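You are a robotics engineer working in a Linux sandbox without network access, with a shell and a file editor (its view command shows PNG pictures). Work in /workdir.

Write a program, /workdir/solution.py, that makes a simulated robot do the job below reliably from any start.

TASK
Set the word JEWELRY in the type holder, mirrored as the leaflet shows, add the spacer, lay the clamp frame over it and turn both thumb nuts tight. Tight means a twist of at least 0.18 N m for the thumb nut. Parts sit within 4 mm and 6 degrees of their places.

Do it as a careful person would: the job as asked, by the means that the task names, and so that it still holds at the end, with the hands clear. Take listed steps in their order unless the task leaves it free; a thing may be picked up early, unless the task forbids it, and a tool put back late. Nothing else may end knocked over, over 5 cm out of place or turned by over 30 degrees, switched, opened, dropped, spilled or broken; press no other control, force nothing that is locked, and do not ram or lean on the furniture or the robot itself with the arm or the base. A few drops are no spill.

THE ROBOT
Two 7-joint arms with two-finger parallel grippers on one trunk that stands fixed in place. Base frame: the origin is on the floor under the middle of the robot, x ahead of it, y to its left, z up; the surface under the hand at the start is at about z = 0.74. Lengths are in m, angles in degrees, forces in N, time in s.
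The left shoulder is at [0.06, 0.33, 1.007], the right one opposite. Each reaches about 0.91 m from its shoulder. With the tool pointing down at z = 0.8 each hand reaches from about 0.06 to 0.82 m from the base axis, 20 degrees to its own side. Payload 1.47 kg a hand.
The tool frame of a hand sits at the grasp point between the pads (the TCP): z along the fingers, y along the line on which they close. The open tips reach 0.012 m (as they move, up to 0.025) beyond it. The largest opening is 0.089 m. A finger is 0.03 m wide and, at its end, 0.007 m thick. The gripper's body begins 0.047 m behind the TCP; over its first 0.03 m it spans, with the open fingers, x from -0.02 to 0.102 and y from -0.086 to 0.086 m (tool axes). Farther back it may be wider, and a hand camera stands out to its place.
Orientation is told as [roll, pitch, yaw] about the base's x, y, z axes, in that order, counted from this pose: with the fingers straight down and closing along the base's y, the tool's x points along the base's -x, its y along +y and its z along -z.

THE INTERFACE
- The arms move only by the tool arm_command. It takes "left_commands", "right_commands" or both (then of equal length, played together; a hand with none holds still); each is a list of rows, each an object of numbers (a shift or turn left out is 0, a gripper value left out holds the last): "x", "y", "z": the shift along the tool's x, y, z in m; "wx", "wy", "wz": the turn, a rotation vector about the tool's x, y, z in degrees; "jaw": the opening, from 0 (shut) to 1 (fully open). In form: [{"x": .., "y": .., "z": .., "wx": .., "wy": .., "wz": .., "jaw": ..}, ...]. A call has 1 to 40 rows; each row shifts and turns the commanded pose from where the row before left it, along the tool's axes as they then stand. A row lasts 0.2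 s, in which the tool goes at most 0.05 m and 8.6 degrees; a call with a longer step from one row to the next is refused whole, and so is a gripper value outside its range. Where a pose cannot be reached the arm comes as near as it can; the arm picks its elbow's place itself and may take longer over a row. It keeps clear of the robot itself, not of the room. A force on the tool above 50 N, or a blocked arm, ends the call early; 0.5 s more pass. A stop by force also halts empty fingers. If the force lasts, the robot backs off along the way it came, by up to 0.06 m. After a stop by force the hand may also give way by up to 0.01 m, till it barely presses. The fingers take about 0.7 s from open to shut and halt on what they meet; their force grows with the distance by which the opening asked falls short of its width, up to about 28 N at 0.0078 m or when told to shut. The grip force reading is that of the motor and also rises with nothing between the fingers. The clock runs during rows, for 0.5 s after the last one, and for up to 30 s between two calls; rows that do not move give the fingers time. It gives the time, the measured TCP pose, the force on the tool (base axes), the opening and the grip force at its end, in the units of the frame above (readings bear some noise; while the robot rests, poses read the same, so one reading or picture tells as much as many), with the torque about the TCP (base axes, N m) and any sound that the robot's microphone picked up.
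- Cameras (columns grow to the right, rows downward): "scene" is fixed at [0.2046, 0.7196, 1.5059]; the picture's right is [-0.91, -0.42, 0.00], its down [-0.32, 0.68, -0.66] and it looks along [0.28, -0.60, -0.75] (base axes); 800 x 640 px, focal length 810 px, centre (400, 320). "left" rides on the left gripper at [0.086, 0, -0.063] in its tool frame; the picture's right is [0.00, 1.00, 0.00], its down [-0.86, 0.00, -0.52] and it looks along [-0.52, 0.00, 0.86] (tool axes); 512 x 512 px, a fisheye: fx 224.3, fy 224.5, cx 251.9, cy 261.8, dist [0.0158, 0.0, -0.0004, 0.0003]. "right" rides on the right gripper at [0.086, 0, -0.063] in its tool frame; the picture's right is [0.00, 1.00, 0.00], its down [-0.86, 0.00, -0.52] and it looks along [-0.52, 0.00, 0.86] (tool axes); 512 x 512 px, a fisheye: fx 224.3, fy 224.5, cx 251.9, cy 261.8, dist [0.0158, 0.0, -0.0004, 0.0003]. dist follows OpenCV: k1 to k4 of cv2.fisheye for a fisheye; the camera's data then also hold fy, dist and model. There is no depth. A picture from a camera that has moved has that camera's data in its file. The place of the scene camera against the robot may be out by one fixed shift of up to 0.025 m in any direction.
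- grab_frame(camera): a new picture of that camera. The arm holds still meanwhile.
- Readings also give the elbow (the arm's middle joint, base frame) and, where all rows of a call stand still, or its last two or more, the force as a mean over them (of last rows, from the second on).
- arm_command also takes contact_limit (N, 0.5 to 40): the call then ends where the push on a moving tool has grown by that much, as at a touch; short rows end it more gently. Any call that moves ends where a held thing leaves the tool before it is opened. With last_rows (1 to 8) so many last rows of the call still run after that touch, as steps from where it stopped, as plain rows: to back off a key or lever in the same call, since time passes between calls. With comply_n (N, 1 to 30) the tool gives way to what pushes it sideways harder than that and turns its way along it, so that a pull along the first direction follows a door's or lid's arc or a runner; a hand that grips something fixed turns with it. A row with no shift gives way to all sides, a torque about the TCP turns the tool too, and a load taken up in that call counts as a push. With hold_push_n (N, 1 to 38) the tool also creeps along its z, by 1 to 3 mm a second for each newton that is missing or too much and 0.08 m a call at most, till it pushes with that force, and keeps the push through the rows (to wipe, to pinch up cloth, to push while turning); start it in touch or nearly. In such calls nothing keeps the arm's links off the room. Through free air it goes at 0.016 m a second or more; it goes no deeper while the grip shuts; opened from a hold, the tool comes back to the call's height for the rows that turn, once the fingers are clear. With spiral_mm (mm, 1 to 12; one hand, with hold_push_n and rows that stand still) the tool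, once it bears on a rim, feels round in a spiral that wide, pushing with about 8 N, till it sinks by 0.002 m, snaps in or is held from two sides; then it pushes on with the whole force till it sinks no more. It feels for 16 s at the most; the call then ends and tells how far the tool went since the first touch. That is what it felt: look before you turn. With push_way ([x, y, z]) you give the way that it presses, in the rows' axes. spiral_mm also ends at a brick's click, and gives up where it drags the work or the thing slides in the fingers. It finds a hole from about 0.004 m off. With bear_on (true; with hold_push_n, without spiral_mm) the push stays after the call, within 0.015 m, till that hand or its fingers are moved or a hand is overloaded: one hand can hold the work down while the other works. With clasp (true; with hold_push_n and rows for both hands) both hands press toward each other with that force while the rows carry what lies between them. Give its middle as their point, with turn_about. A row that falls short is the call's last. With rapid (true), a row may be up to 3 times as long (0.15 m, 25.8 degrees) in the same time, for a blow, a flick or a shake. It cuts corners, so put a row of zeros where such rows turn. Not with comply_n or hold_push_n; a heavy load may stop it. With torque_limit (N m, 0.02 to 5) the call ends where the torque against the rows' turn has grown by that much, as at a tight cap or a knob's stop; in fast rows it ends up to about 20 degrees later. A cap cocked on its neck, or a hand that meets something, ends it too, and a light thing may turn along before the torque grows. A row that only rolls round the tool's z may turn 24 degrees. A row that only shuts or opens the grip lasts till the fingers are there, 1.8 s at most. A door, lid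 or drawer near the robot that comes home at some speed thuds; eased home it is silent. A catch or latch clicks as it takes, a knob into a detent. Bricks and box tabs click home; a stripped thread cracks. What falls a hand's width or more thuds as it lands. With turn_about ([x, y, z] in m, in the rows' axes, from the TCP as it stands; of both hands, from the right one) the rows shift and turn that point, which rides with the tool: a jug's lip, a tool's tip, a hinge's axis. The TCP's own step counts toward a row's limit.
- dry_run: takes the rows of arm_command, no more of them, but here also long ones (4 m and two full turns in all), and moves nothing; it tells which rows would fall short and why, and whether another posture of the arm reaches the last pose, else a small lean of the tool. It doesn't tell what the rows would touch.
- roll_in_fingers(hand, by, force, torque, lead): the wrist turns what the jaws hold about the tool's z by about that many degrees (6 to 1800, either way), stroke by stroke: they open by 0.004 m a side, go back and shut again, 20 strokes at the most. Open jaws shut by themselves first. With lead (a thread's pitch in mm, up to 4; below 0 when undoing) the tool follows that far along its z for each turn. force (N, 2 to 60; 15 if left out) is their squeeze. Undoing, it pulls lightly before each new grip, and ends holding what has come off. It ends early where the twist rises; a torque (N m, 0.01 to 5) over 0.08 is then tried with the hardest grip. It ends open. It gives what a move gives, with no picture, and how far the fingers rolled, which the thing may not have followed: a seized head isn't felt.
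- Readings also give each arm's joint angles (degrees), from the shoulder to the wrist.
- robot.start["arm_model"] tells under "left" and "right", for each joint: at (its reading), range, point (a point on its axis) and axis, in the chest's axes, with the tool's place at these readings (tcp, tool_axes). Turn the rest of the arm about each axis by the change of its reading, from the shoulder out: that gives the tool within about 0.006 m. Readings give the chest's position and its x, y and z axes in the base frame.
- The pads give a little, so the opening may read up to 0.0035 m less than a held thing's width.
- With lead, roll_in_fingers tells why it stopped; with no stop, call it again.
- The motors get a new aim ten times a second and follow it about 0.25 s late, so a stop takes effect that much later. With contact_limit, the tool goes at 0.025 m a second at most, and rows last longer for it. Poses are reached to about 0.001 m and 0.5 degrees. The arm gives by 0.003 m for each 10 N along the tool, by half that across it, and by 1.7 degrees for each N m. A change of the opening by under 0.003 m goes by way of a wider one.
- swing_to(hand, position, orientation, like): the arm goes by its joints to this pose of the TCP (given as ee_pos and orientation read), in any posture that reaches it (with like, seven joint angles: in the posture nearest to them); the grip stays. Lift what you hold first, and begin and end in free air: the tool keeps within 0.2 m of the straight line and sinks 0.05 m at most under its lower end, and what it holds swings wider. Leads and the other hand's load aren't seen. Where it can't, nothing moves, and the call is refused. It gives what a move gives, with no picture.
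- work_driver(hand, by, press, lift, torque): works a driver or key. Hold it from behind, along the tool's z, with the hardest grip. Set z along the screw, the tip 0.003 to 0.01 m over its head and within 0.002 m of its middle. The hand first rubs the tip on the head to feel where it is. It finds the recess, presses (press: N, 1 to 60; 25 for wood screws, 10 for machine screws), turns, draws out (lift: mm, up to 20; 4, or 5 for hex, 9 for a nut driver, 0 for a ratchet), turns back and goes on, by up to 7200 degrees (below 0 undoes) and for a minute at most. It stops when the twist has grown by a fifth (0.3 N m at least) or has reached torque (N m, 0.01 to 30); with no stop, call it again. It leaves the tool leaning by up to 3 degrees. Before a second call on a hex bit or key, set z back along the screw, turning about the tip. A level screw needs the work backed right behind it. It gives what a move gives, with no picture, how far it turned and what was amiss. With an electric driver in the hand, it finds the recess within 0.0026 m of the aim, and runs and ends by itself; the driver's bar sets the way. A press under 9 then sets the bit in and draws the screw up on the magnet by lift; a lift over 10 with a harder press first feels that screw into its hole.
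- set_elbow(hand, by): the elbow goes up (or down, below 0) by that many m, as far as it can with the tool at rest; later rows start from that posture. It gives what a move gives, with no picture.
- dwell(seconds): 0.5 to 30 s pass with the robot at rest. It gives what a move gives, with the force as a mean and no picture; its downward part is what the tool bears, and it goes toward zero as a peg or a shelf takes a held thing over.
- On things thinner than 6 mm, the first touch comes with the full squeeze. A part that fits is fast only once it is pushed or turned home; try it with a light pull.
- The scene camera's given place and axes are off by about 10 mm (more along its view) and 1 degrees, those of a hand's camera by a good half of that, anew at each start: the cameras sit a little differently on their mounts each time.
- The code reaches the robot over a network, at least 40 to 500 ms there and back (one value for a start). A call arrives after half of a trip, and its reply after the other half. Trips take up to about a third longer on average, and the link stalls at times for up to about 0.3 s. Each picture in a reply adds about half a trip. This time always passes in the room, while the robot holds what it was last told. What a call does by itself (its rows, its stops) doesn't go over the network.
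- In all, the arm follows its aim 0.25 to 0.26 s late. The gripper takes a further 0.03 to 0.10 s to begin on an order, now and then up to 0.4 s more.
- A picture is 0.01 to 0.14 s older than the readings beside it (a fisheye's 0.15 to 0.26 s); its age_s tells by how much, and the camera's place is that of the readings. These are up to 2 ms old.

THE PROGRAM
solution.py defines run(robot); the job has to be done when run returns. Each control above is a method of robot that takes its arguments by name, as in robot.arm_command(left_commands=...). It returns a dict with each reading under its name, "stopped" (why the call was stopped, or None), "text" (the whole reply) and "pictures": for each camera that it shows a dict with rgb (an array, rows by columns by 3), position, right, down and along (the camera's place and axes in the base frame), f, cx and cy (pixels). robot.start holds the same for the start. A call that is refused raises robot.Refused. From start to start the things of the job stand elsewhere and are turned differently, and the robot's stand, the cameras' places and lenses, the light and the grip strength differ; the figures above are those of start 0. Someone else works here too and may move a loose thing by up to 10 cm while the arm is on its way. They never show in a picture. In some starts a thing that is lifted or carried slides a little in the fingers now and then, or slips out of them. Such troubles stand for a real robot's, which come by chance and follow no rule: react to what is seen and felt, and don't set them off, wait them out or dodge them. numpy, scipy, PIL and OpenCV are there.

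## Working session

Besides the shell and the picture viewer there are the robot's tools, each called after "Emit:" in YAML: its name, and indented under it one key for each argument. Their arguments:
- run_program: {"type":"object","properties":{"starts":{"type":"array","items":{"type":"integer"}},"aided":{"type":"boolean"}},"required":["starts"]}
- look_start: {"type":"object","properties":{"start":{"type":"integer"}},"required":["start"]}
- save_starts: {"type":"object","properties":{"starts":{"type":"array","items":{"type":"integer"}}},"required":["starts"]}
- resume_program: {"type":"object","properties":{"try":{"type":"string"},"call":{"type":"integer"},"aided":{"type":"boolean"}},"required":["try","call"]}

Start 0 reads:
time: 0.0
left_ee_pos: [0.3824, 0.2606, 1.0809]
left_orientation: [0.0, 0.0, 0.0]
left_contact_force: [-0.1, -0.1, -0.8]
left_wrist_torque: [0.01, -0.01, -0.03]
left_width: 0.0885
left_grasp_force: 0.1
left_joint angles: [50.8, -33.8, -27.8, 124.7, -15.1, 86.1, -151.9]
left_elbow: [0.0022, 0.443, 1.274]
right_ee_pos: [0.3903, -0.0307, 1.0531]
right_orientation: [0.0, 0.0, 0.0]
right_contact_force: [-0.3, -0.2, 0.3]
right_wrist_torque: [0.01, 0.0, 0.02]
right_width: 0.0889
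right_grasp_force: 0.1
right_joint angles: [38.2, -6.6, 3.7, 110.0, 0.4, 76.6, -138.2]
right_elbow: [0.0738, -0.3181, 1.3012]
chest position: [-0.0001, 0.0001, 1.007]
chest axes: [[1.0, 0.0004, 0.0], [-0.0004, 1.0, 0.0], [0.0, 0.0, 1.0]]
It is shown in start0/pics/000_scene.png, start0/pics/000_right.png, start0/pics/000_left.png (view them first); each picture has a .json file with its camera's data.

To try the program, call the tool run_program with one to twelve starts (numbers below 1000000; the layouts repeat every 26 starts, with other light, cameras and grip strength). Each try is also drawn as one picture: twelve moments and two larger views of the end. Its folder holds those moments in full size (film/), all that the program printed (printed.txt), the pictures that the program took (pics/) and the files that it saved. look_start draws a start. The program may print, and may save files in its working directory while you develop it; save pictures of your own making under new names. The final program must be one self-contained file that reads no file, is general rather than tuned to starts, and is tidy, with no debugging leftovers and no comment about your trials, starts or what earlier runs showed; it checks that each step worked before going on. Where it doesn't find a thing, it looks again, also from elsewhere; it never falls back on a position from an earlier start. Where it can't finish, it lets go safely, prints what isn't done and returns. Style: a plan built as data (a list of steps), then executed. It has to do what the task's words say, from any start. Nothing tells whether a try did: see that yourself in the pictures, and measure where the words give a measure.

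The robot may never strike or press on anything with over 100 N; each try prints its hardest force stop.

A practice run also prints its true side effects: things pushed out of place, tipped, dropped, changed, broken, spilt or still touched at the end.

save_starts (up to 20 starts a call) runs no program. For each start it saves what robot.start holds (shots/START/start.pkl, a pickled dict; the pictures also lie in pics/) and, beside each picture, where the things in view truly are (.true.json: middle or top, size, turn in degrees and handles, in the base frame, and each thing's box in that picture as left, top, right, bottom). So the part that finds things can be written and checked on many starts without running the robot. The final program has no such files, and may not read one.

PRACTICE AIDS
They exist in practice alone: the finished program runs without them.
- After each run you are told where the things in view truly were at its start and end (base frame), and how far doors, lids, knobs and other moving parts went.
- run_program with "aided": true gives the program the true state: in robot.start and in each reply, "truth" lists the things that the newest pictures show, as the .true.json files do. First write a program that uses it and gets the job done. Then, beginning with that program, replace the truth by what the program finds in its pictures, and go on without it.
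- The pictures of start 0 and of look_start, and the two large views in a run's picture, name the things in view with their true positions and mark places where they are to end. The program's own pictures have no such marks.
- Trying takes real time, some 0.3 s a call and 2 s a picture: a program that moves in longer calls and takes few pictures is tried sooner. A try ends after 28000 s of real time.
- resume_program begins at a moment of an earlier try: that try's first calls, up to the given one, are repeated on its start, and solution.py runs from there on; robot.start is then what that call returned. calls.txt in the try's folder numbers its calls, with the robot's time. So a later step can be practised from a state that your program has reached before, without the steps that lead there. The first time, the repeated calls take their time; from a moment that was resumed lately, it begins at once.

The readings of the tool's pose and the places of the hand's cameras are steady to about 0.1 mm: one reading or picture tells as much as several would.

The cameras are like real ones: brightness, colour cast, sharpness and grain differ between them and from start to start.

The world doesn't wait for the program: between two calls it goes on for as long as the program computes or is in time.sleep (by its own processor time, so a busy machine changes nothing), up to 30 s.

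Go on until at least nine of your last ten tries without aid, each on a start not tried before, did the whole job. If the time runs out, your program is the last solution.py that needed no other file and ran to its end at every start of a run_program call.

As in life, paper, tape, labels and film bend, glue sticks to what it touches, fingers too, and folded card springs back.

```bash
cd /workdir; ls -laR . | head -50; cat start0/pics/*.json
```

```text
.:
total 16
drwxr-xr-x  4 agent agent 4096 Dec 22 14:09 .
drwxr-xr-x 22 root  root  4096 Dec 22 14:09 ..
drwxr-xr-x  2 agent agent 4096 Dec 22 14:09 pics
drwxr-xr-x  3 agent agent 4096 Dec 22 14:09 start0

./pics:
total 8
drwxr-xr-x 2 agent agent 4096 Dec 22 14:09 .
drwxr-xr-x 4 agent agent 4096 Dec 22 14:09 ..

./start0:
total 12
drwxr-xr-x 3 agent agent 4096 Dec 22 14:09 .
drwxr-xr-x 4 agent agent 4096 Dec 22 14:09 ..
drwxr-xr-x 2 agent agent 4096 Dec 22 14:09 pics

./start0/pics:
total 1260
drwxr-xr-x 2 agent agent   4096 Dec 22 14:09 .
drwxr-xr-x 3 agent agent   4096 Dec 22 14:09 ..
-rw-r--r-- 1 agent agent    268 Jan  1  1970 000_left.json
-rw-r--r-- 1 agent agent 316424 Jan  1  1970 000_left.png
-rw-r--r-- 1 agent agent    269 Jan  1  1970 000_right.json
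-rw-r--r-- 1 agent agent 309318 Jan  1  1970 000_right.png
-rw-r--r-- 1 agent agent    199 Jan  1  1970 000_scene.json
-rw-r--r-- 1 agent agent 638943 Jan  1  1970 000_scene.png
{"position": [0.2962, 0.2603, 1.1442], "right": [-0.0007, 1.0, -0.0017], "down": [0.8559, 0.0014, 0.517], "along": [0.517, -0.0011, -0.8559], "f": 224.3, "cx": 251.9, "cy": 261.8, "fy": 224.5, "dist": [0.0158, 0.0, -0.0004, 0.0003], "model": "fisheye", "age_s": 0.167}{"position": [0.3047, -0.0306, 1.1168], "right": [-0.0005, 1.0, -0.0015], "down": [0.8559, 0.0012, 0.5171], "along": [0.5171, -0.001, -0.8559], "f": 224.3, "cx": 251.9, "cy": 261.8, "fy": 224.5, "dist": [0.0158, 0.0, -0.0004, 0.0003], "model": "fisheye", "age_s": 0.22}{"position": [0.2046, 0.7196, 1.5059], "right": [-0.9058, -0.4238, 0.0], "down": [-0.3172, 0.6779, -0.6632], "along": [0.2811, -0.6007, -0.7484], "f": 810.2, "cx": 400.0, "cy": 320.0, "age_s": 0.089}
```

View /workdir/start0/pics/000_scene.png

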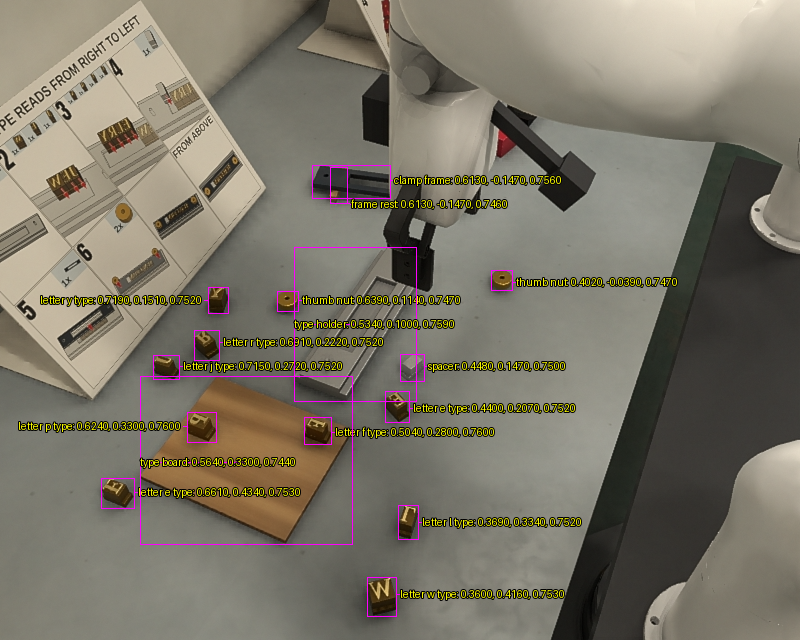

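View /workdir/start0/pics/000_right.png

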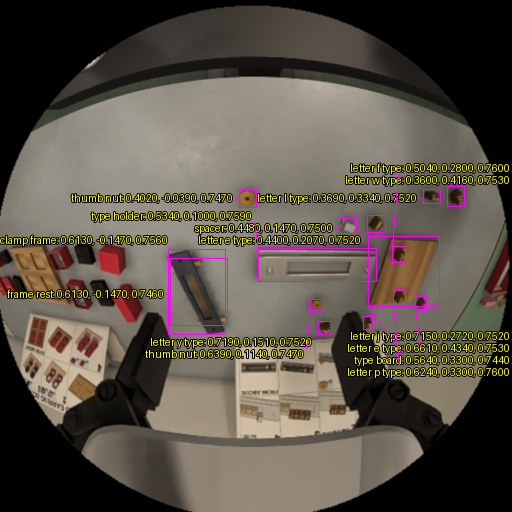

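View /workdir/start0/pics/000_left.png

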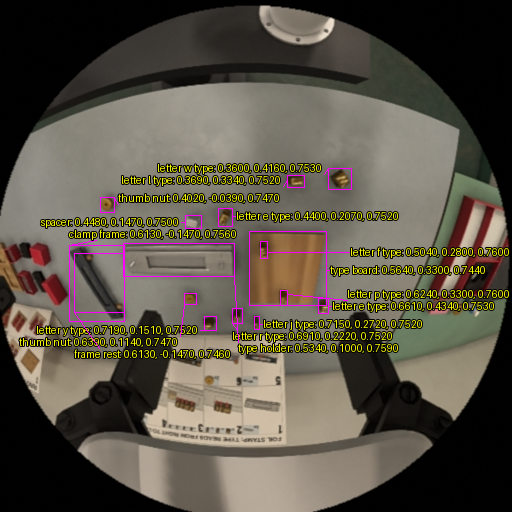

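Emit:
save_starts:
  starts: [0,1,2,3,4,5,6,7,8,9,10,11,12,13,14,15,16,17,18,19]

```text
shots/0: start.pkl, pics/000_scene.true.json, pics/000_right.true.json, pics/000_left.true.json
shots/1: start.pkl, pics/000_scene.true.json, pics/000_right.true.json, pics/000_left.true.json
shots/2: start.pkl, pics/000_scene.true.json, pics/000_right.true.json, pics/000_left.true.json
shots/3: start.pkl, pics/000_scene.true.json, pics/000_right.true.json, pics/000_left.true.json
shots/4: start.pkl, pics/000_scene.true.json, pics/000_right.true.json, pics/000_left.true.json
shots/5: start.pkl, pics/000_scene.true.json, pics/000_right.true.json, pics/000_left.true.json
shots/6: start.pkl, pics/000_scene.true.json, pics/000_right.true.json, pics/000_left.true.json
shots/7: start.pkl, pics/000_scene.true.json, pics/000_right.true.json, pics/000_left.true.json
shots/8: start.pkl, pics/000_scene.true.json, pics/000_right.true.json, pics/000_left.true.json
shots/9: start.pkl, pics/000_scene.true.json, pics/000_right.true.json, pics/000_left.true.json
shots/10: start.pkl, pics/000_scene.true.json, pics/000_right.true.json, pics/000_left.true.json
shots/11: start.pkl, pics/000_scene.true.json, pics/000_right.true.json, pics/000_left.true.json
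shots/12: start.pkl, pics/000_scene.true.json, pics/000_right.true.json, pics/000_left.true.json
shots/13: start.pkl, pics/000_scene.true.json, pics/000_right.true.json, pics/000_left.true.json
shots/14: start.pkl, pics/000_scene.true.json, pics/000_right.true.json, pics/000_left.true.json
shots/15: start.pkl, pics/000_scene.true.json, pics/000_right.true.json, pics/000_left.true.json
shots/16: start.pkl, pics/000_scene.true.json, pics/000_right.true.json, pics/000_left.true.json
shots/17: start.pkl, pics/000_scene.true.json, pics/000_right.true.json, pics/000_left.true.json
shots/18: start.pkl, pics/000_scene.true.json, pics/000_right.true.json, pics/000_left.true.json
shots/19: start.pkl, pics/000_scene.true.json, pics/000_right.true.json, pics/000_left.true.json
```

```bash
cd /workdir; ls; ls shots/0 shots/0/pics; cat shots/0/pics/*scene*.true.json; nproc; free -g; python3 -V; python3 -c "import cv2,scipy,numpy;print(cv2.__version__,scipy.__version__,numpy.__version__)"; pip list 2>/dev/null
```

```text
pics
shots
start0
shots/0:
pics
start.pkl

shots/0/pics:
000_left.json
000_left.png
000_left.true.json
000_right.json
000_right.png
000_right.true.json
000_scene.json
000_scene.png
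000_scene.true.json
{"time_s": 0.0, "things": [{"name": "letter j type", "centre": [0.715, 0.272, 0.752], "size": [0.012, 0.027, 0.025], "yaw": -86.0, "tilt": 0, "foot_top_z": [0.74, 0.765], "box": [153, 355, 179, 379]}, {"name": "letter e type", "centre": [0.44, 0.207, 0.752], "size": [0.015, 0.027, 0.025], "yaw": -118.0, "tilt": 0, "foot_top_z": [0.74, 0.765], "box": [385, 391, 409, 422]}, {"name": "letter w type", "centre": [0.36, 0.416, 0.753], "size": [0.023, 0.027, 0.025], "yaw": -141.0, "tilt": 0, "foot_top_z": [0.74, 0.765], "box": [367, 577, 396, 616]}, {"name": "letter e type", "centre": [0.661, 0.434, 0.753], "size": [0.015, 0.027, 0.025], "yaw": 93.0, "tilt": 0, "foot_top_z": [0.74, 0.765], "box": [101, 478, 134, 508]}, {"name": "letter l type", "centre": [0.369, 0.334, 0.752], "size": [0.014, 0.027, 0.025], "yaw": 8.0, "tilt": 0, "foot_top_z": [0.74, 0.765], "box": [398, 505, 418, 539]}, {"name": "letter r type", "centre": [0.691, 0.222, 0.752], "size": [0.017, 0.027, 0.025], "yaw": 71.0, "tilt": 0, "foot_top_z": [0.74, 0.765], "box": [194, 330, 219, 360]}, {"name": "letter y type", "centre": [0.719, 0.151, 0.752], "size": [0.018, 0.027, 0.025], "yaw": -161.0, "tilt": 0, "foot_top_z": [0.74, 0.765], "box": [208, 287, 228, 313]}, {"name": "spacer", "centre": [0.448, 0.147, 0.75], "size": [0.014, 0.027, 0.021], "yaw": 161.0, "tilt": 0, "foot_top_z": [0.74, 0.761], "box": [400, 354, 424, 381]}, {"name": "clamp frame", "centre": [0.613, -0.147, 0.756], "size": [0.228, 0.044, 0.008], "yaw": 13.0, "tilt": 0, "foot_top_z": [0.752, 0.76], "box": [312, 165, 390, 198]}, {"name": "thumb nut", "centre": [0.639, 0.114, 0.747], "size": [0.027, 0.027, 0.014], "yaw": -150.0, "tilt": 0, "foot_top_z": [0.74, 0.754], "box": [277, 291, 298, 311]}, {"name": "thumb nut", "centre":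 [0.402, -0.039, 0.747], "size": [0.027, 0.027, 0.014], "yaw": -87.0, "tilt": 0, "foot_top_z": [0.74, 0.754], "box": [491, 270, 512, 290]}, {"name": "letter f type", "centre": [0.504, 0.28, 0.76], "size": [0.013, 0.027, 0.025], "yaw": -88.0, "tilt": 0, "foot_top_z": [0.748, 0.773], "box": [304, 417, 331, 444]}, {"name": "type holder", "centre": [0.534, 0.1, 0.759], "size": [0.24, 0.07, 0.038], "yaw": -90.0, "tilt": 0, "foot_top_z": [0.74, 0.778], "box": [294, 247, 416, 401]}, {"name": "type board", "centre": [0.564, 0.33, 0.744], "size": [0.15, 0.18, 0.008], "yaw": -90.0, "tilt": 0, "foot_top_z": [0.74, 0.748], "box": [140, 376, 352, 544]}, {"name": "frame rest", "centre": [0.613, -0.147, 0.746], "size": [0.07, 0.17, 0.012], "yaw": -77.0, "tilt": 0, "foot_top_z": [0.74, 0.752], "box": [330, 167, 347, 203]}, {"name": "letter p type", "centre": [0.624, 0.33, 0.76], "size": [0.016, 0.027, 0.025], "yaw": -89.0, "tilt": 0, "foot_top_z": [0.748, 0.773], "box": [187, 412, 216, 442]}]}2
               total        used        free      shared  buff/cache   available
Mem:               3           0           3           0           0           3
Swap:              0           0           0
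Python 3.13.15
4.12.0 1.16.1 2.3.5
```

Emit:
save_starts:
  starts: [20,21,22,23,24,25]

```text
shots/20: start.pkl, pics/000_scene.true.json, pics/000_right.true.json, pics/000_left.true.json
shots/21: start.pkl, pics/000_scene.true.json, pics/000_right.true.json, pics/000_left.true.json
shots/22: start.pkl, pics/000_scene.true.json, pics/000_right.true.json, pics/000_left.true.json
shots/23: start.pkl, pics/000_scene.true.json, pics/000_right.true.json, pics/000_left.true.json
shots/24: start.pkl, pics/000_scene.true.json, pics/000_right.true.json, pics/000_left.true.json
shots/25: start.pkl, pics/000_scene.true.json, pics/000_right.true.json, pics/000_left.true.json
```

```bash
cd /workdir; python3 -c "
import pickle,json
s=pickle.load(open('shots/0/start.pkl','rb'))
for k,v in s.items():
    if k!='pictures': print(k, v)
print({k:(v if k!='rgb' else v.shape) for k,v in s['pictures']['left'].items()})
"
python3 -c "
from PIL import Image
im=Image.open('/workdir/shots/0/pics/000_scene.png')
im.crop((0,0,300,420)).resize((1000,1400),Image.LANCZOS).save('/tmp/a.png')
im.crop((80,230,540,640)).resize((1380,1230),Image.LANCZOS).save('/tmp/b.png')
"
```

```text
stopped None
text time: 0.0
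left_ee_pos: [0.3824, 0.2606, 1.0809]
left_orientation: [0.0, 0.0, 0.0]
left_contact_force: [-0.1, -0.1, -0.8]
left_wrist_torque: [0.01, -0.01, -0.03]
left_width: 0.0885
left_grasp_force: 0.1
left_joint angles: [50.8, -33.8, -27.8, 124.7, -15.1, 86.1, -151.9]
left_elbow: [0.0022, 0.443, 1.274]
right_ee_pos: [0.3903, -0.0307, 1.0531]
right_orientation: [0.0, 0.0, 0.0]
right_contact_force: [-0.3, -0.2, 0.3]
right_wrist_torque: [0.01, 0.0, 0.02]
right_width: 0.0889
right_grasp_force: 0.1
right_joint angles: [38.2, -6.6, 3.7, 110.0, 0.4, 76.6, -138.2]
right_elbow: [0.0738, -0.3181, 1.3012]
chest position: [-0.0001, 0.0001, 1.007]
chest axes: [[1.0, 0.0004, 0.0], [-0.0004, 1.0, 0.0], [0.0, 0.0, 1.0]]
time 0.0
left_ee_pos [0.3824, 0.2606, 1.0809]
left_orientation [0.0, 0.0, 0.0]
left_contact_force [-0.1, -0.1, -0.8]
left_wrist_torque [0.01, -0.01, -0.03]
left_width 0.0885
left_grasp_force 0.1
left_joint angles [50.8, -33.8, -27.8, 124.7, -15.1, 86.1, -151.9]
left_elbow [0.0022, 0.443, 1.274]
right_ee_pos [0.3903, -0.0307, 1.0531]
right_orientation [0.0, 0.0, 0.0]
right_contact_force [-0.3, -0.2, 0.3]
right_wrist_torque [0.01, 0.0, 0.02]
right_width 0.0889
right_grasp_force 0.1
right_joint angles [38.2, -6.6, 3.7, 110.0, 0.4, 76.6, -138.2]
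right_elbow [0.0738, -0.3181, 1.3012]
chest position [-0.0001, 0.0001, 1.007]
chest axes [[1.0, 0.0004, 0.0], [-0.0004, 1.0, 0.0], [0.0, 0.0, 1.0]]
arm_model {'left': {'at': [50.75, -33.8, -27.83, 124.69, -15.08, 86.09, -151.87], 'range': [[-175.0, 175.0], [-116.0, 118.0], [-175.0, 175.0], [-3.0, 181.0], [-175.0, 175.0], [-95.0, 178.0], [-175.0, 175.0]], 'point': [[0.06, 0.33, 0.0], [0.06, 0.33, 0.0], [-0.0431, 0.4562, 0.2435], [0.0003, 0.4419, 0.2693], [0.3157, 0.2962, 0.3205], [0.3157, 0.2962, 0.3205], [0.3827, 0.2604, 0.2235]], 'axis': [[0.0, 0.0, -1.0], [0.7744, 0.6327, 0.0], [0.352, -0.4308, -0.831], [0.4393, 0.86, -0.2597], [-0.8799, 0.4702, 0.0684], [0.4713, 0.882, -0.0002], [0.0002, 0.0001, 1.0]], 'slides': [False, False, False, False, False, False, False], 'tcp': [0.3826, 0.2604, 0.0737], 'tool_axes': [[-1.0, -0.0003, 0.0002], [-0.0003, 1.0, -0.0001], [-0.0002, -0.0001, -1.0]]}, 'right': {'at': [38.2, -6.58, 3.74, 110.0, 0.44, 76.56, -138.21], 'range': [[-175.0, 175.0], [-116.0, 118.0], [-175.0, 175.0], [-3.0, 181.0], [-175.0, 175.0], [-95.0, 178.0], [-175.0, 175.0]], 'point': [[0.06, -0.33, 0.0], [0.06, -0.33, 0.0], [0.0336, -0.3508, 0.2911], [0.0724, -0.3159, 0.2971], [0.3337, -0.0814, 0.2929], [0.3337, -0.0814, 0.2929], [0.3904, -0.0307, 0.1959]], 'axis': [[0.0, 0.0, 1.0], [-0.6184, 0.7859, 0.0], [-0.0901, -0.0709, 0.9934], [-0.6679, 0.7442, -0.0075], [0.725, 0.6484, -0.2323], [-0.6666, 0.7454, 0.0], [0.0, 0.0, -1.0]], 'slides': [False, False, False, False, False, False, False], 'tcp': [0.3904, -0.0307, 0.0461], 'tool_axes': [[-1.0, -0.0004, 0.0], [-0.0004, 1.0, 0.0], [0.0, 0.0, -1.0]]}}
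{'position': array([0.2962, 0.2603, 1.1442]), 'right': array([-7.0e-04,  1.0e+00, -1.7e-03]), 'down': array([0.8559, 0.0014, 0.517 ]), 'along': array([ 0.517 , -0.0011, -0.8559]), 'f': 224.3, 'cx': 251.9, 'cy': 261.8, 'fy': 224.5, 'dist': array([ 0.0158,  0.    , -0.0004,  0.0003]), 'model': 'fisheye', 'age_s': 0.167, 'rgb': (512, 512, 3)}
```

View /tmp/a.png

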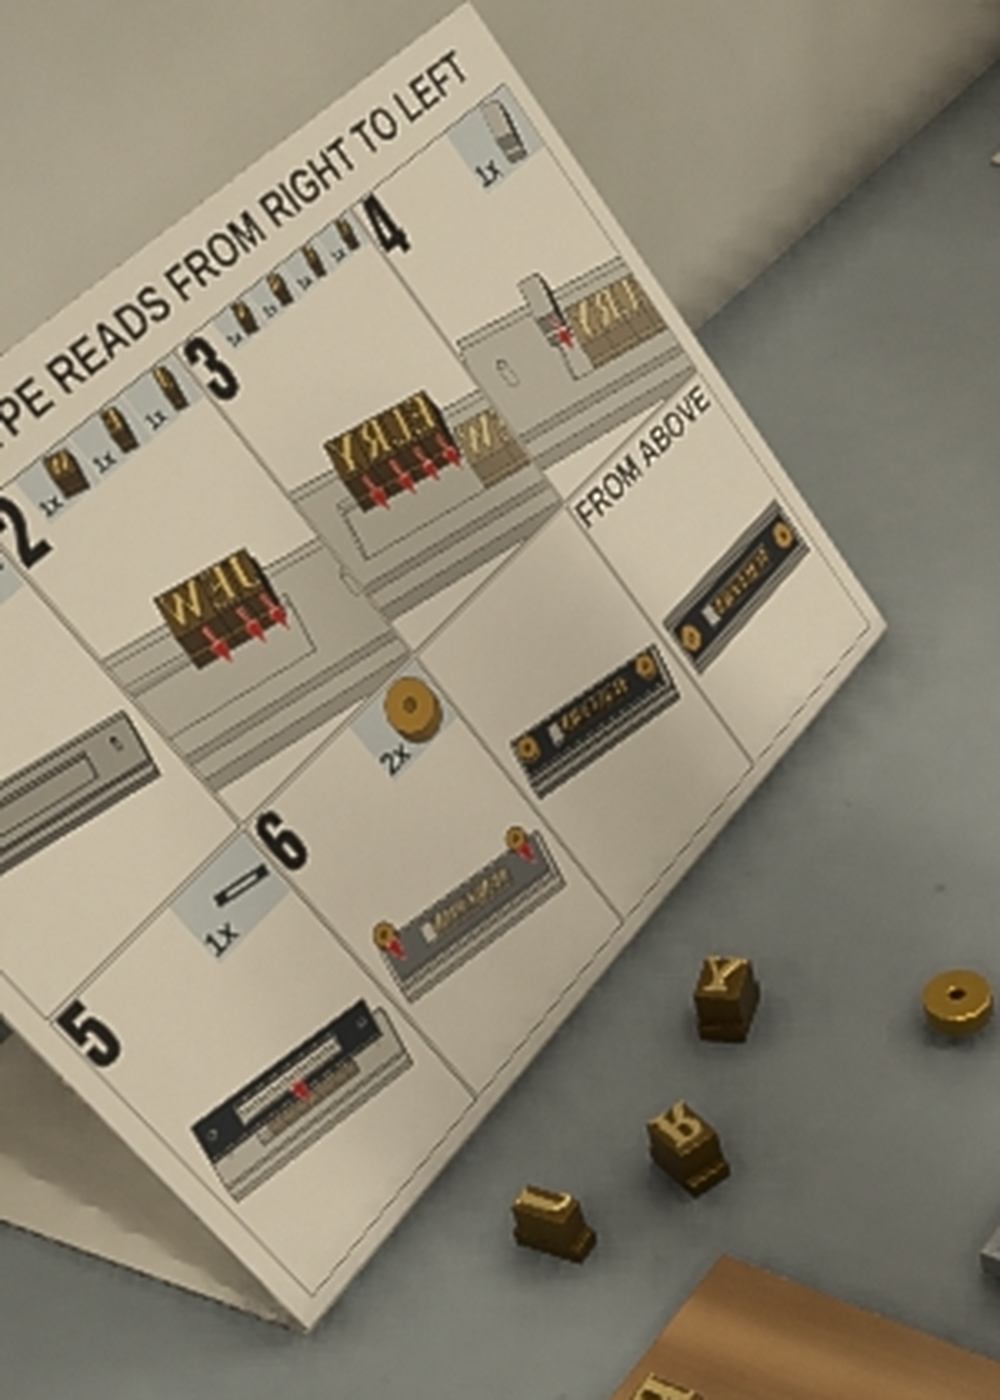

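View /tmp/b.png

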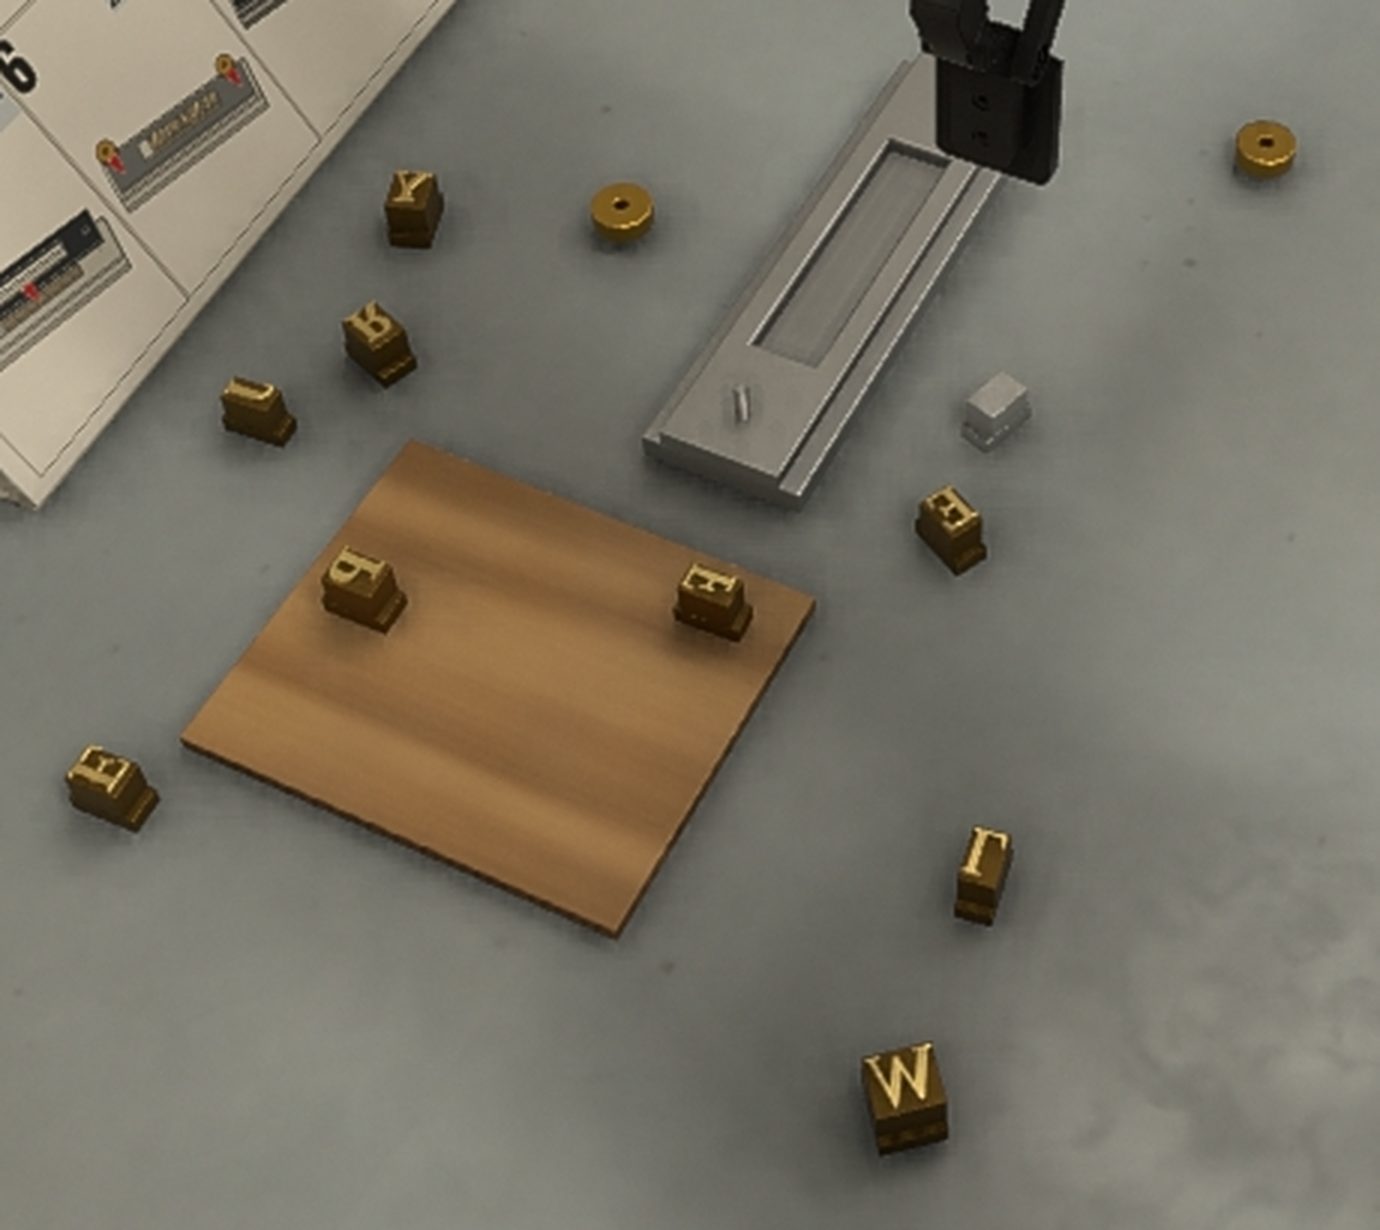

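```bash
cd /workdir; mkdir -p dev; cat > dev/truth.py <<'E'
import json,glob
def truth(s):
    out=[]
    for c in ('scene','left','right'):
        for t in json.load(open(f'/workdir/shots/{s}/pics/000_{c}.true.json'))['things']:
            if not any(o['name']==t['name'] and o['centre']==t['centre'] for o in out): out.append(t)
    return sorted(out,key=lambda t:t['name'])
E
cd dev; python3 -c "
from truth import *
import pickle
for s in range(26):
    st=pickle.load(open(f'../shots/{s}/start.pkl','rb'))
    print(s, st['left_ee_pos'], st['right_ee_pos'], st['left_orientation'], st['chest position'], st['pictures']['scene']['position'], st['pictures']['left']['f'])
    print('   ', '; '.join('%s %.3f %.3f %d%s'%(t['name'].replace('letter ','').replace(' type',''),*t['centre'][:2],t['yaw'], (' z%.3f'%t['foot_top_z'][0] if t['name'] in('type holder',) else '')+(' TILT' if t['tilt'] else '')) for t in truth(s)))
"
python3 -c "
from PIL import Image
for k in range(3):
    W=Image.new('RGB',(1800,1440))
    for i in range(9):
        s=k*9+i
        if s<26: W.paste(Image.open(f'/workdir/shots/{s}/pics/000_scene.png').resize((600,480)),(i%3*600,i//3*480))
    W.save(f'/tmp/m{k}.png')
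"
```

```text
0 [0.3824, 0.2606, 1.0809] [0.3903, -0.0307, 1.0531] [0.0, 0.0, 0.0] [-0.0001, 0.0001, 1.007] [0.2046 0.7196 1.5059] 224.3
    clamp frame 0.613 -0.147 13; frame rest 0.613 -0.147 -77; e 0.440 0.207 -118; e 0.661 0.434 93; f 0.504 0.280 -88; j 0.715 0.272 -86; l 0.369 0.334 8; p 0.624 0.330 -89; r 0.691 0.222 71; w 0.360 0.416 -141; y 0.719 0.151 -161; spacer 0.448 0.147 161; thumb nut 0.639 0.114 -150; thumb nut 0.402 -0.039 -87; type board 0.564 0.330 -90; type holder 0.534 0.100 -90 z0.740
1 [0.4364, 0.1541, 1.0634] [0.3503, -0.606, 1.0903] [0.0, 0.0, 0.0] [0.0, 0.0001, 1.0071] [ 0.1212 -0.2352  1.799 ] 224.3
    clamp frame 0.625 -0.275 3; e 0.609 -0.146 -114; e 0.505 0.186 -150; f 0.525 0.151 -87; j 0.429 0.160 -43; l 0.633 -0.100 148; p 0.645 0.202 -88; r 0.631 0.028 27; w 0.778 0.155 40; y 0.391 0.234 -101; ring box 0.509 -0.650 -84; ring pad 0.504 -0.565 -95; spacer 0.700 -0.379 -137; thumb nut 0.672 -0.201 -70; thumb nut 0.382 -0.162 -163; type board 0.585 0.201 -89
2 [0.4641, 0.2129, 0.9865] [0.4103, -0.2139, 1.076] [0.0, 0.0, 0.0] [-0.0, 0.0, 1.0069] [0.1806 0.9032 1.5425] 224.3
    clamp frame 0.461 -0.348 8; frame rest 0.461 -0.348 -82; e 0.537 0.171 -8; e 0.404 -0.039 -145; f 0.485 0.143 -88; j 0.684 0.261 -63; l 0.628 0.016 -22; p 0.604 0.193 -89; r 0.747 0.232 -9; w 0.680 0.015 -26; y 0.471 0.053 -15; spacer 0.535 -0.255 -92; thumb nut 0.395 -0.095 -133; thumb nut 0.644 -0.083 164; type board 0.544 0.193 -90; type holder 0.534 -0.050 -90 z0.740
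3 [0.3754, 0.2707, 1.0648] [0.4585, -0.0637, 1.0389] [0.0, 0.0, 0.1] [-0.0002, 0.0, 1.0071] [ 0.2826 -0.663   1.3435] 224.3
    clamp frame 0.594 -0.256 -26; frame rest 0.594 -0.256 -116; e 0.611 0.150 93; e 0.715 0.258 179; f 0.507 0.260 -88; j 0.617 0.257 -73; l 0.401 0.241 91; p 0.626 0.311 -89; r 0.480 0.194 -89; w 0.741 0.379 -90; y 0.584 0.403 -29 TILT; spacer 0.613 0.018 73; thumb nut 0.430 0.042 77; thumb nut 0.683 -0.089 -32; type board 0.566 0.310 -90; type holder 0.534 0.050 -90 z0.740
4 [0.4489, 0.325, 1.025] [0.3841, -0.0764, 1.0744] [0.0, 0.0, 0.0] [-0.0, -0.0, 1.0071] [ 0.306  -0.6592  1.3084] 224.3
    clamp frame 0.513 -0.237 6; frame rest 0.513 -0.237 -84; e 0.657 0.231 -23; e 0.680 -0.012 15; f 0.574 0.221 -87; j 0.458 0.260 12; l 0.484 -0.101 -61; p 0.693 0.272 -88; r 0.765 0.300 106; w 0.438 0.145 157; y 0.568 0.319 -166; spacer 0.665 -0.101 99; thumb nut 0.745 -0.040 -28; thumb nut 0.498 0.067 -111; type board 0.633 0.272 -89; type holder 0.584 0.050 -90 z0.740
5 [0.4688, 0.2113, 1.0231] [0.4389, -0.1472, 1.0578] [0.0, 0.0, 0.0] [-0.0, 0.0001, 1.007] [ 0.3896 -0.7054  1.3417] 224.3
    clamp frame 0.572 -0.210 -25; frame rest 0.572 -0.210 -115; e 0.550 0.281 100; e 0.680 0.054 144; f 0.531 0.178 -92; j 0.533 0.214 81; l 0.495 -0.046 143; p 0.654 0.220 -93; r 0.365 0.195 -94; w 0.449 0.111 -69; y 0.627 0.363 128; spacer 0.403 0.013 10; thumb nut 0.458 -0.342 -71; thumb nut 0.694 -0.049 -164; type board 0.594 0.224 -94; type holder 0.584 0.000 -90 z0.740
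6 [0.4365, 0.2605, 1.0031] [0.4515, -0.1019, 0.9996] [0.0, 0.0, 0.0] [0.0001, 0.0001, 1.0072] [ 0.3829 -0.1271  1.7461] 224.3
    clamp frame 0.623 -0.243 30; frame rest 0.623 -0.243 -60; e 0.711 0.107 -104; e 0.649 -0.105 15; f 0.604 0.230 -88; j 0.631 0.265 -114; l 0.592 0.376 44 TILT; p 0.724 0.280 -89; r 0.574 0.403 -7; w 0.491 0.303 -114; y 0.565 0.021 98; spacer 0.769 -0.080 82; thumb nut 0.471 0.087 156; thumb nut 0.720 -0.085 69; type board 0.664 0.280 -90; type holder 0.634 0.050 -90 z0.740
7 [0.4292, 0.1732, 1.0434] [0.4353, -0.1568, 1.0374] [0.0, 0.0, 0.0] [0.0, -0.0001, 1.007] [0.3391 0.7012 1.4733] 224.3
    clamp frame 0.603 -0.221 5; frame rest 0.603 -0.221 -85; e 0.439 0.017 -43; e 0.523 0.417 -112 TILT; f 0.489 0.272 -90; j 0.613 0.036 -159; l 0.614 0.147 -160; r 0.682 0.094 -125; w 0.678 0.279 -157; y 0.633 0.098 101; ring box 0.514 -0.380 -104 TILT; spacer 0.702 0.176 143; thumb nut 0.646 -0.071 30; thumb nut 0.708 -0.075 -7; type board 0.551 0.320 -92; type holder 0.534 0.050 -90 z0.740
8 [0.5466, 0.3214, 1.0077] [0.4406, -0.1416, 0.9918] [0.0, -0.1, 0.1] [0.0002, -0.0, 1.0071] [ 0.3915 -0.653   1.5193] 224.3
    clamp frame 0.653 -0.289 -8; frame rest 0.653 -0.289 -98; e 0.638 0.224 44; e 0.663 0.006 165; f 0.605 0.175 -86; j 0.361 0.189 -139; l 0.647 0.081 -177; p 0.723 0.229 -87; r 0.426 0.172 41; w 0.721 0.000 -70; y 0.562 0.363 119; spacer 0.487 0.000 -47; thumb nut 0.405 -0.178 165; thumb nut 0.676 -0.103 43; type board 0.663 0.227 -88; type holder 0.584 0.000 -90 z0.740
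9 [0.3642, 0.1441, 1.0889] [0.5153, -0.2873, 1.0191] [0.0, 0.0, 0.0] [0.0001, -0.0, 1.0071] [0.0388 0.8405 1.7052] 224.3
    clamp frame 0.666 -0.314 -23; earring box 0.631 -0.475 97 TILT; frame rest 0.666 -0.314 -113; e 0.365 -0.031 113; e 0.318 0.198 108; f 0.504 0.130 -88; j 0.433 0.314 112; l 0.618 0.070 -92; r 0.433 0.098 49; w 0.546 -0.205 29; y 0.453 0.050 -68; ring box 0.514 -0.480 -104 TILT; spacer 0.608 -0.136 81; thumb nut 0.617 -0.091 -128; thumb nut 0.665 -0.121 -178; type holder 0.534 -0.050 -90 z0.740
10 [0.4193, 0.1959, 1.0646] [0.508, -0.2292, 0.9864] [0.0, 0.0, 0.0] [0.0002, -0.0001, 1.0069] [ 0.187  -0.0433  2.1033] 224.3
    clamp frame 0.547 -0.236 1; earring box 0.631 -0.475 97 TILT; frame rest 0.547 -0.236 -89; e 0.633 -0.099 -81; e 0.491 0.299 47; f 0.504 0.130 -88; j 0.771 0.206 -55; l 0.417 -0.161 -90; r 0.628 0.125 -164; w 0.599 0.034 85; y 0.421 0.006 -81; ring box 0.514 -0.480 -104 TILT; spacer 0.662 -0.139 7; thumb nut 0.671 -0.402 -122; thumb nut 0.661 0.064 162; type holder 0.534 -0.050 -90 z0.740
11 [0.4699, 0.2043, 0.9839] [0.4243, -0.1851, 1.0111] [0.0, 0.0, 0.0] [-0.0, -0.0002, 1.007] [ 0.1085 -0.6044  1.3094] 224.3
    clamp frame 0.483 -0.279 11; frame rest 0.483 -0.279 -79; e 0.605 0.037 175; e 0.340 0.198 -81; f 0.504 0.130 -88; j 0.698 0.052 -129; l 0.405 -0.051 -165; p 0.624 0.180 -89; r 0.484 0.319 -124; w 0.713 0.179 147; y 0.634 0.325 -48; spacer 0.704 -0.020 -82; thumb nut 0.630 -0.189 -157; thumb nut 0.402 -0.103 1; type board 0.564 0.180 -90; type holder 0.534 -0.050 -90 z0.740
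12 [0.3975, 0.2371, 1.062] [0.4365, -0.1542, 1.0319] [0.0, 0.0, 0.0] [0.0, 0.0001, 1.0069] [ 0.2488 -0.6827  1.329 ] 224.3
    clamp frame 0.508 -0.244 7; frame rest 0.508 -0.244 -83; e 0.400 0.055 119; e 0.759 0.098 24; f 0.489 0.184 -91; j 0.551 0.341 177; l 0.779 0.293 51; p 0.611 0.227 -92; r 0.568 0.197 22; w 0.657 0.031 -113; y 0.707 0.189 80; spacer 0.625 -0.360 -114; thumb nut 0.454 -0.025 94; thumb nut 0.764 0.043 83; type board 0.551 0.230 -93; type holder 0.584 0.000 -90 z0.740
13 [0.4979, 0.3068, 1.0019] [0.442, -0.1372, 0.9913] [0.0, 0.0, 0.0] [0.0, -0.0001, 1.0069] [ 0.2196 -0.57    1.3975] 224.3
    clamp frame 0.652 -0.178 1; frame rest 0.652 -0.178 -89; e 0.677 0.014 160; e 0.436 0.020 -5; f 0.554 0.230 -88; j 0.710 -0.061 -88; l 0.678 0.108 -81; p 0.674 0.280 -89; r 0.355 0.201 154; w 0.758 0.032 -144; y 0.586 0.413 116; spacer 0.750 -0.307 -176; thumb nut 0.503 -0.055 -23; thumb nut 0.747 0.127 110; type board 0.614 0.280 -90; type holder 0.584 0.050 -90 z0.740
14 [0.4052, 0.2236, 1.0846] [0.4444, -0.1294, 0.9831] [0.0, 0.0, 0.0] [0.0, 0.0001, 1.007] [0.323  0.7002 1.346 ] 224.3
    clamp frame 0.705 -0.264 6; frame rest 0.705 -0.264 -84; e 0.480 0.029 124; e 0.765 0.121 -7; f 0.552 0.180 -90; j 0.739 0.320 155; l 0.694 -0.017 11; r 0.360 0.210 -15; w 0.758 0.226 -114; y 0.620 0.195 -98; ring box 0.564 -0.430 -104 TILT; spacer 0.437 -0.121 144; thumb nut 0.624 -0.156 -162; thumb nut 0.707 0.033 -175; type board 0.614 0.228 -92; type holder 0.584 0.000 -90 z0.740
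15 [0.4075, 0.2193, 1.0896] [0.4656, -0.2099, 0.9906] [0.0, 0.0, 0.0] [-0.0001, 0.0001, 1.007] [0.3658 0.5732 1.4648] 224.3
    clamp frame 0.629 -0.247 -10; earring box 0.631 -0.425 97 TILT; frame rest 0.629 -0.247 -100; e 0.418 0.074 169; e 0.659 0.007 -90; f 0.504 0.180 -88; j 0.731 0.093 4; l 0.444 -0.053 116; r 0.438 0.210 177; w 0.662 0.057 -49; y 0.347 0.056 95; ring box 0.514 -0.430 -104 TILT; spacer 0.524 -0.160 -139; thumb nut 0.510 -0.343 -22; thumb nut 0.727 0.202 132; type holder 0.534 0.000 -90 z0.740
16 [0.3791, 0.0988, 1.0789] [0.4175, -0.2, 1.0562] [0.0, 0.0, 0.0] [0.0002, 0.0002, 1.007] [0.0606 0.636  1.3374] 224.3
    clamp frame 0.675 -0.289 20; frame rest 0.675 -0.289 -70; e 0.754 0.333 103; e 0.403 0.139 -82; f 0.554 0.180 -88; j 0.541 0.329 -142; l 0.690 -0.180 -1; r 0.435 0.098 -139; w 0.465 0.029 -162; y 0.665 -0.028 6; ring box 0.564 -0.430 -104 TILT; spacer 0.502 -0.086 -116; thumb nut 0.673 -0.084 -84; thumb nut 0.722 -0.093 -116; type board 0.614 0.230 -90; type holder 0.584 0.000 -90 z0.740
17 [0.4025, 0.2286, 1.0893] [0.3754, -0.1108, 1.0874] [0.0, 0.0, 0.0] [0.0001, -0.0, 1.0068] [0.3309 0.6835 1.4442] 224.3
    clamp frame 0.552 -0.164 -5; frame rest 0.552 -0.164 -95; e 0.703 0.409 17; e 0.491 0.331 -7; f 0.508 0.264 -86; j 0.774 0.376 -54; l 0.413 0.079 -140; p 0.626 0.319 -87; r 0.408 0.321 76; w 0.619 0.138 46; y 0.603 0.230 149 TILT; spacer 0.674 0.131 -91; thumb nut 0.608 0.025 -121; thumb nut 0.632 -0.034 -81; type board 0.566 0.317 -88; type holder 0.534 0.100 -90 z0.740
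18 [0.4583, 0.2781, 1.0199] [0.4337, -0.1615, 1.021] [0.0, 0.0, 0.1] [-0.0, -0.0002, 1.007] [ 0.1642 -0.9104  1.5225] 224.3
    clamp frame 0.657 -0.200 0; frame rest 0.657 -0.200 -90; e 0.749 0.242 179; e 0.676 0.265 -16; f 0.557 0.257 -86; j 0.470 0.214 -26; l 0.680 0.065 92; p 0.676 0.311 -87; r 0.732 0.052 -154; w 0.512 0.260 171 TILT; y 0.748 0.192 22; ring box 0.564 -0.380 -104 TILT; spacer 0.504 -0.038 -141; thumb nut 0.669 -0.272 -17; thumb nut 0.706 -0.056 -27; type board 0.616 0.309 -88
19 [0.3782, 0.2668, 1.0904] [0.4542, -0.0889, 0.9824] [0.0, 0.0, 0.1] [-0.0002, 0.0001, 1.007] [0.1279 0.6368 1.3214] 224.3
    clamp frame 0.594 -0.175 -5; frame rest 0.594 -0.175 -95; e 0.480 0.203 -106; e 0.774 0.352 -142; f 0.554 0.230 -88; j 0.749 0.150 -117; l 0.386 0.096 117; r 0.754 0.267 -162; w 0.624 0.421 -71; y 0.681 0.340 45; ring box 0.564 -0.380 -104 TILT; spacer 0.671 -0.273 -70; thumb nut 0.437 0.009 -177; thumb nut 0.493 -0.026 23; type board 0.614 0.280 -90; type holder 0.584 0.050 -90 z0.740
20 [0.5397, 0.3463, 1.0181] [0.3841, -0.077, 1.079] [0.0, -0.1, 0.0] [-0.0001, 0.0002, 1.007] [ 0.3749 -0.5956  1.5582] 224.3
    clamp frame 0.483 -0.263 3; frame rest 0.483 -0.263 -87; e 0.608 0.095 -40; e 0.378 -0.004 16; f 0.504 0.180 -88; j 0.673 0.277 3 TILT; l 0.444 0.099 -165; p 0.624 0.230 -89; r 0.639 0.005 91; w 0.702 0.176 -147; y 0.299 0.223 37; spacer 0.681 -0.224 85; thumb nut 0.687 -0.001 -104; thumb nut 0.632 -0.074 -163; type board 0.564 0.230 -90; type holder 0.534 0.000 -90 z0.740
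21 [0.403, 0.2276, 1.0888] [0.4318, -0.1666, 1.0256] [0.0, 0.0, 0.0] [0.0002, 0.0001, 1.0068] [ 0.2922 -0.0482  1.7048] 224.3
    clamp frame 0.471 -0.265 -23; frame rest 0.471 -0.265 -113; e 0.340 0.083 -57; e 0.688 0.069 0; f 0.504 0.180 -88; j 0.536 0.276 -48; l 0.451 0.005 112; r 0.470 0.358 1; w 0.604 0.351 6; y 0.613 0.029 -31; ring box 0.514 -0.430 -104 TILT; spacer 0.622 -0.080 -179; thumb nut 0.645 -0.023 148; thumb nut 0.696 -0.077 -5; type board 0.564 0.230 -90; type holder 0.534 0.000 -90 z0.740
22 [0.4184, 0.1979, 1.0844] [0.4302, -0.1707, 0.996] [0.0, 0.0, 0.0] [-0.0001, 0.0001, 1.0069] [0.3018 0.6857 1.3217] 224.3
    clamp frame 0.514 -0.306 -16; frame rest 0.514 -0.306 -106; e 0.604 0.118 -60; e 0.652 -0.084 22; f 0.503 0.116 -83; j 0.610 -0.017 62; l 0.329 0.170 -121; p 0.618 0.178 -84; r 0.414 -0.122 99; w 0.491 0.302 171; y 0.545 0.296 -133; spacer 0.718 0.062 -152; thumb nut 0.632 -0.164 24; thumb nut 0.699 -0.134 124; type board 0.558 0.172 -85; type holder 0.534 -0.050 -90 z0.740
23 [0.3917, 0.2467, 1.0904] [0.4548, -0.0864, 1.032] [0.0, 0.0, 0.0] [0.0001, -0.0, 1.0071] [ 0.3546 -0.4939  1.5488] 224.3
    clamp frame 0.451 -0.244 -3; frame rest 0.451 -0.244 -93; e 0.413 -0.001 78; e 0.457 0.106 -38; f 0.435 0.266 -78; j 0.515 0.365 84; l 0.714 0.282 95; p 0.545 0.335 -79; r 0.524 0.296 55; w 0.488 -0.105 31; y 0.654 0.156 48; spacer 0.381 0.089 -91; thumb nut 0.366 -0.089 -37; thumb nut 0.701 -0.002 -25; type board 0.486 0.325 -80; type holder 0.534 0.050 -90 z0.740
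24 [0.3824, 0.0856, 1.0687] [0.3691, -0.2787, 1.0906] [0.0, 0.0, 0.0] [-0.0002, 0.0, 1.0072] [0.2001 0.533  1.2935] 224.3
    clamp frame 0.518 -0.341 1; frame rest 0.518 -0.341 -89; e 0.642 0.021 64; e 0.697 0.185 8; f 0.504 0.130 -88; j 0.621 -0.153 93; l 0.469 -0.028 -177; p 0.624 0.180 -89; r 0.394 0.114 -73; w 0.607 -0.077 -136; y 0.703 0.043 65; spacer 0.405 -0.053 59; thumb nut 0.557 -0.221 159; thumb nut 0.614 -0.234 55; type board 0.564 0.180 -90; type holder 0.534 -0.050 -90 z0.740
25 [0.4684, 0.3213, 1.0101] [0.4512, -0.1019, 1.0162] [0.0, 0.0, 0.0] [0.0001, 0.0001, 1.0071] [ 0.5133 -0.7173  1.3445] 224.3
    clamp frame 0.599 -0.297 7; frame rest 0.599 -0.297 -83; e 0.796 0.214 -158; e 0.697 0.341 -177; f 0.527 0.161 -87; j 0.447 0.250 12; l 0.538 0.203 118; p 0.645 0.214 -88; r 0.457 -0.011 2; w 0.677 0.023 -10; y 0.647 0.325 -129; spacer 0.697 -0.058 -90; thumb nut 0.611 -0.205 116; thumb nut 0.403 -0.101 37; type board 0.585 0.213 -89; type holder 0.584 0.000 -90 z0.740
```

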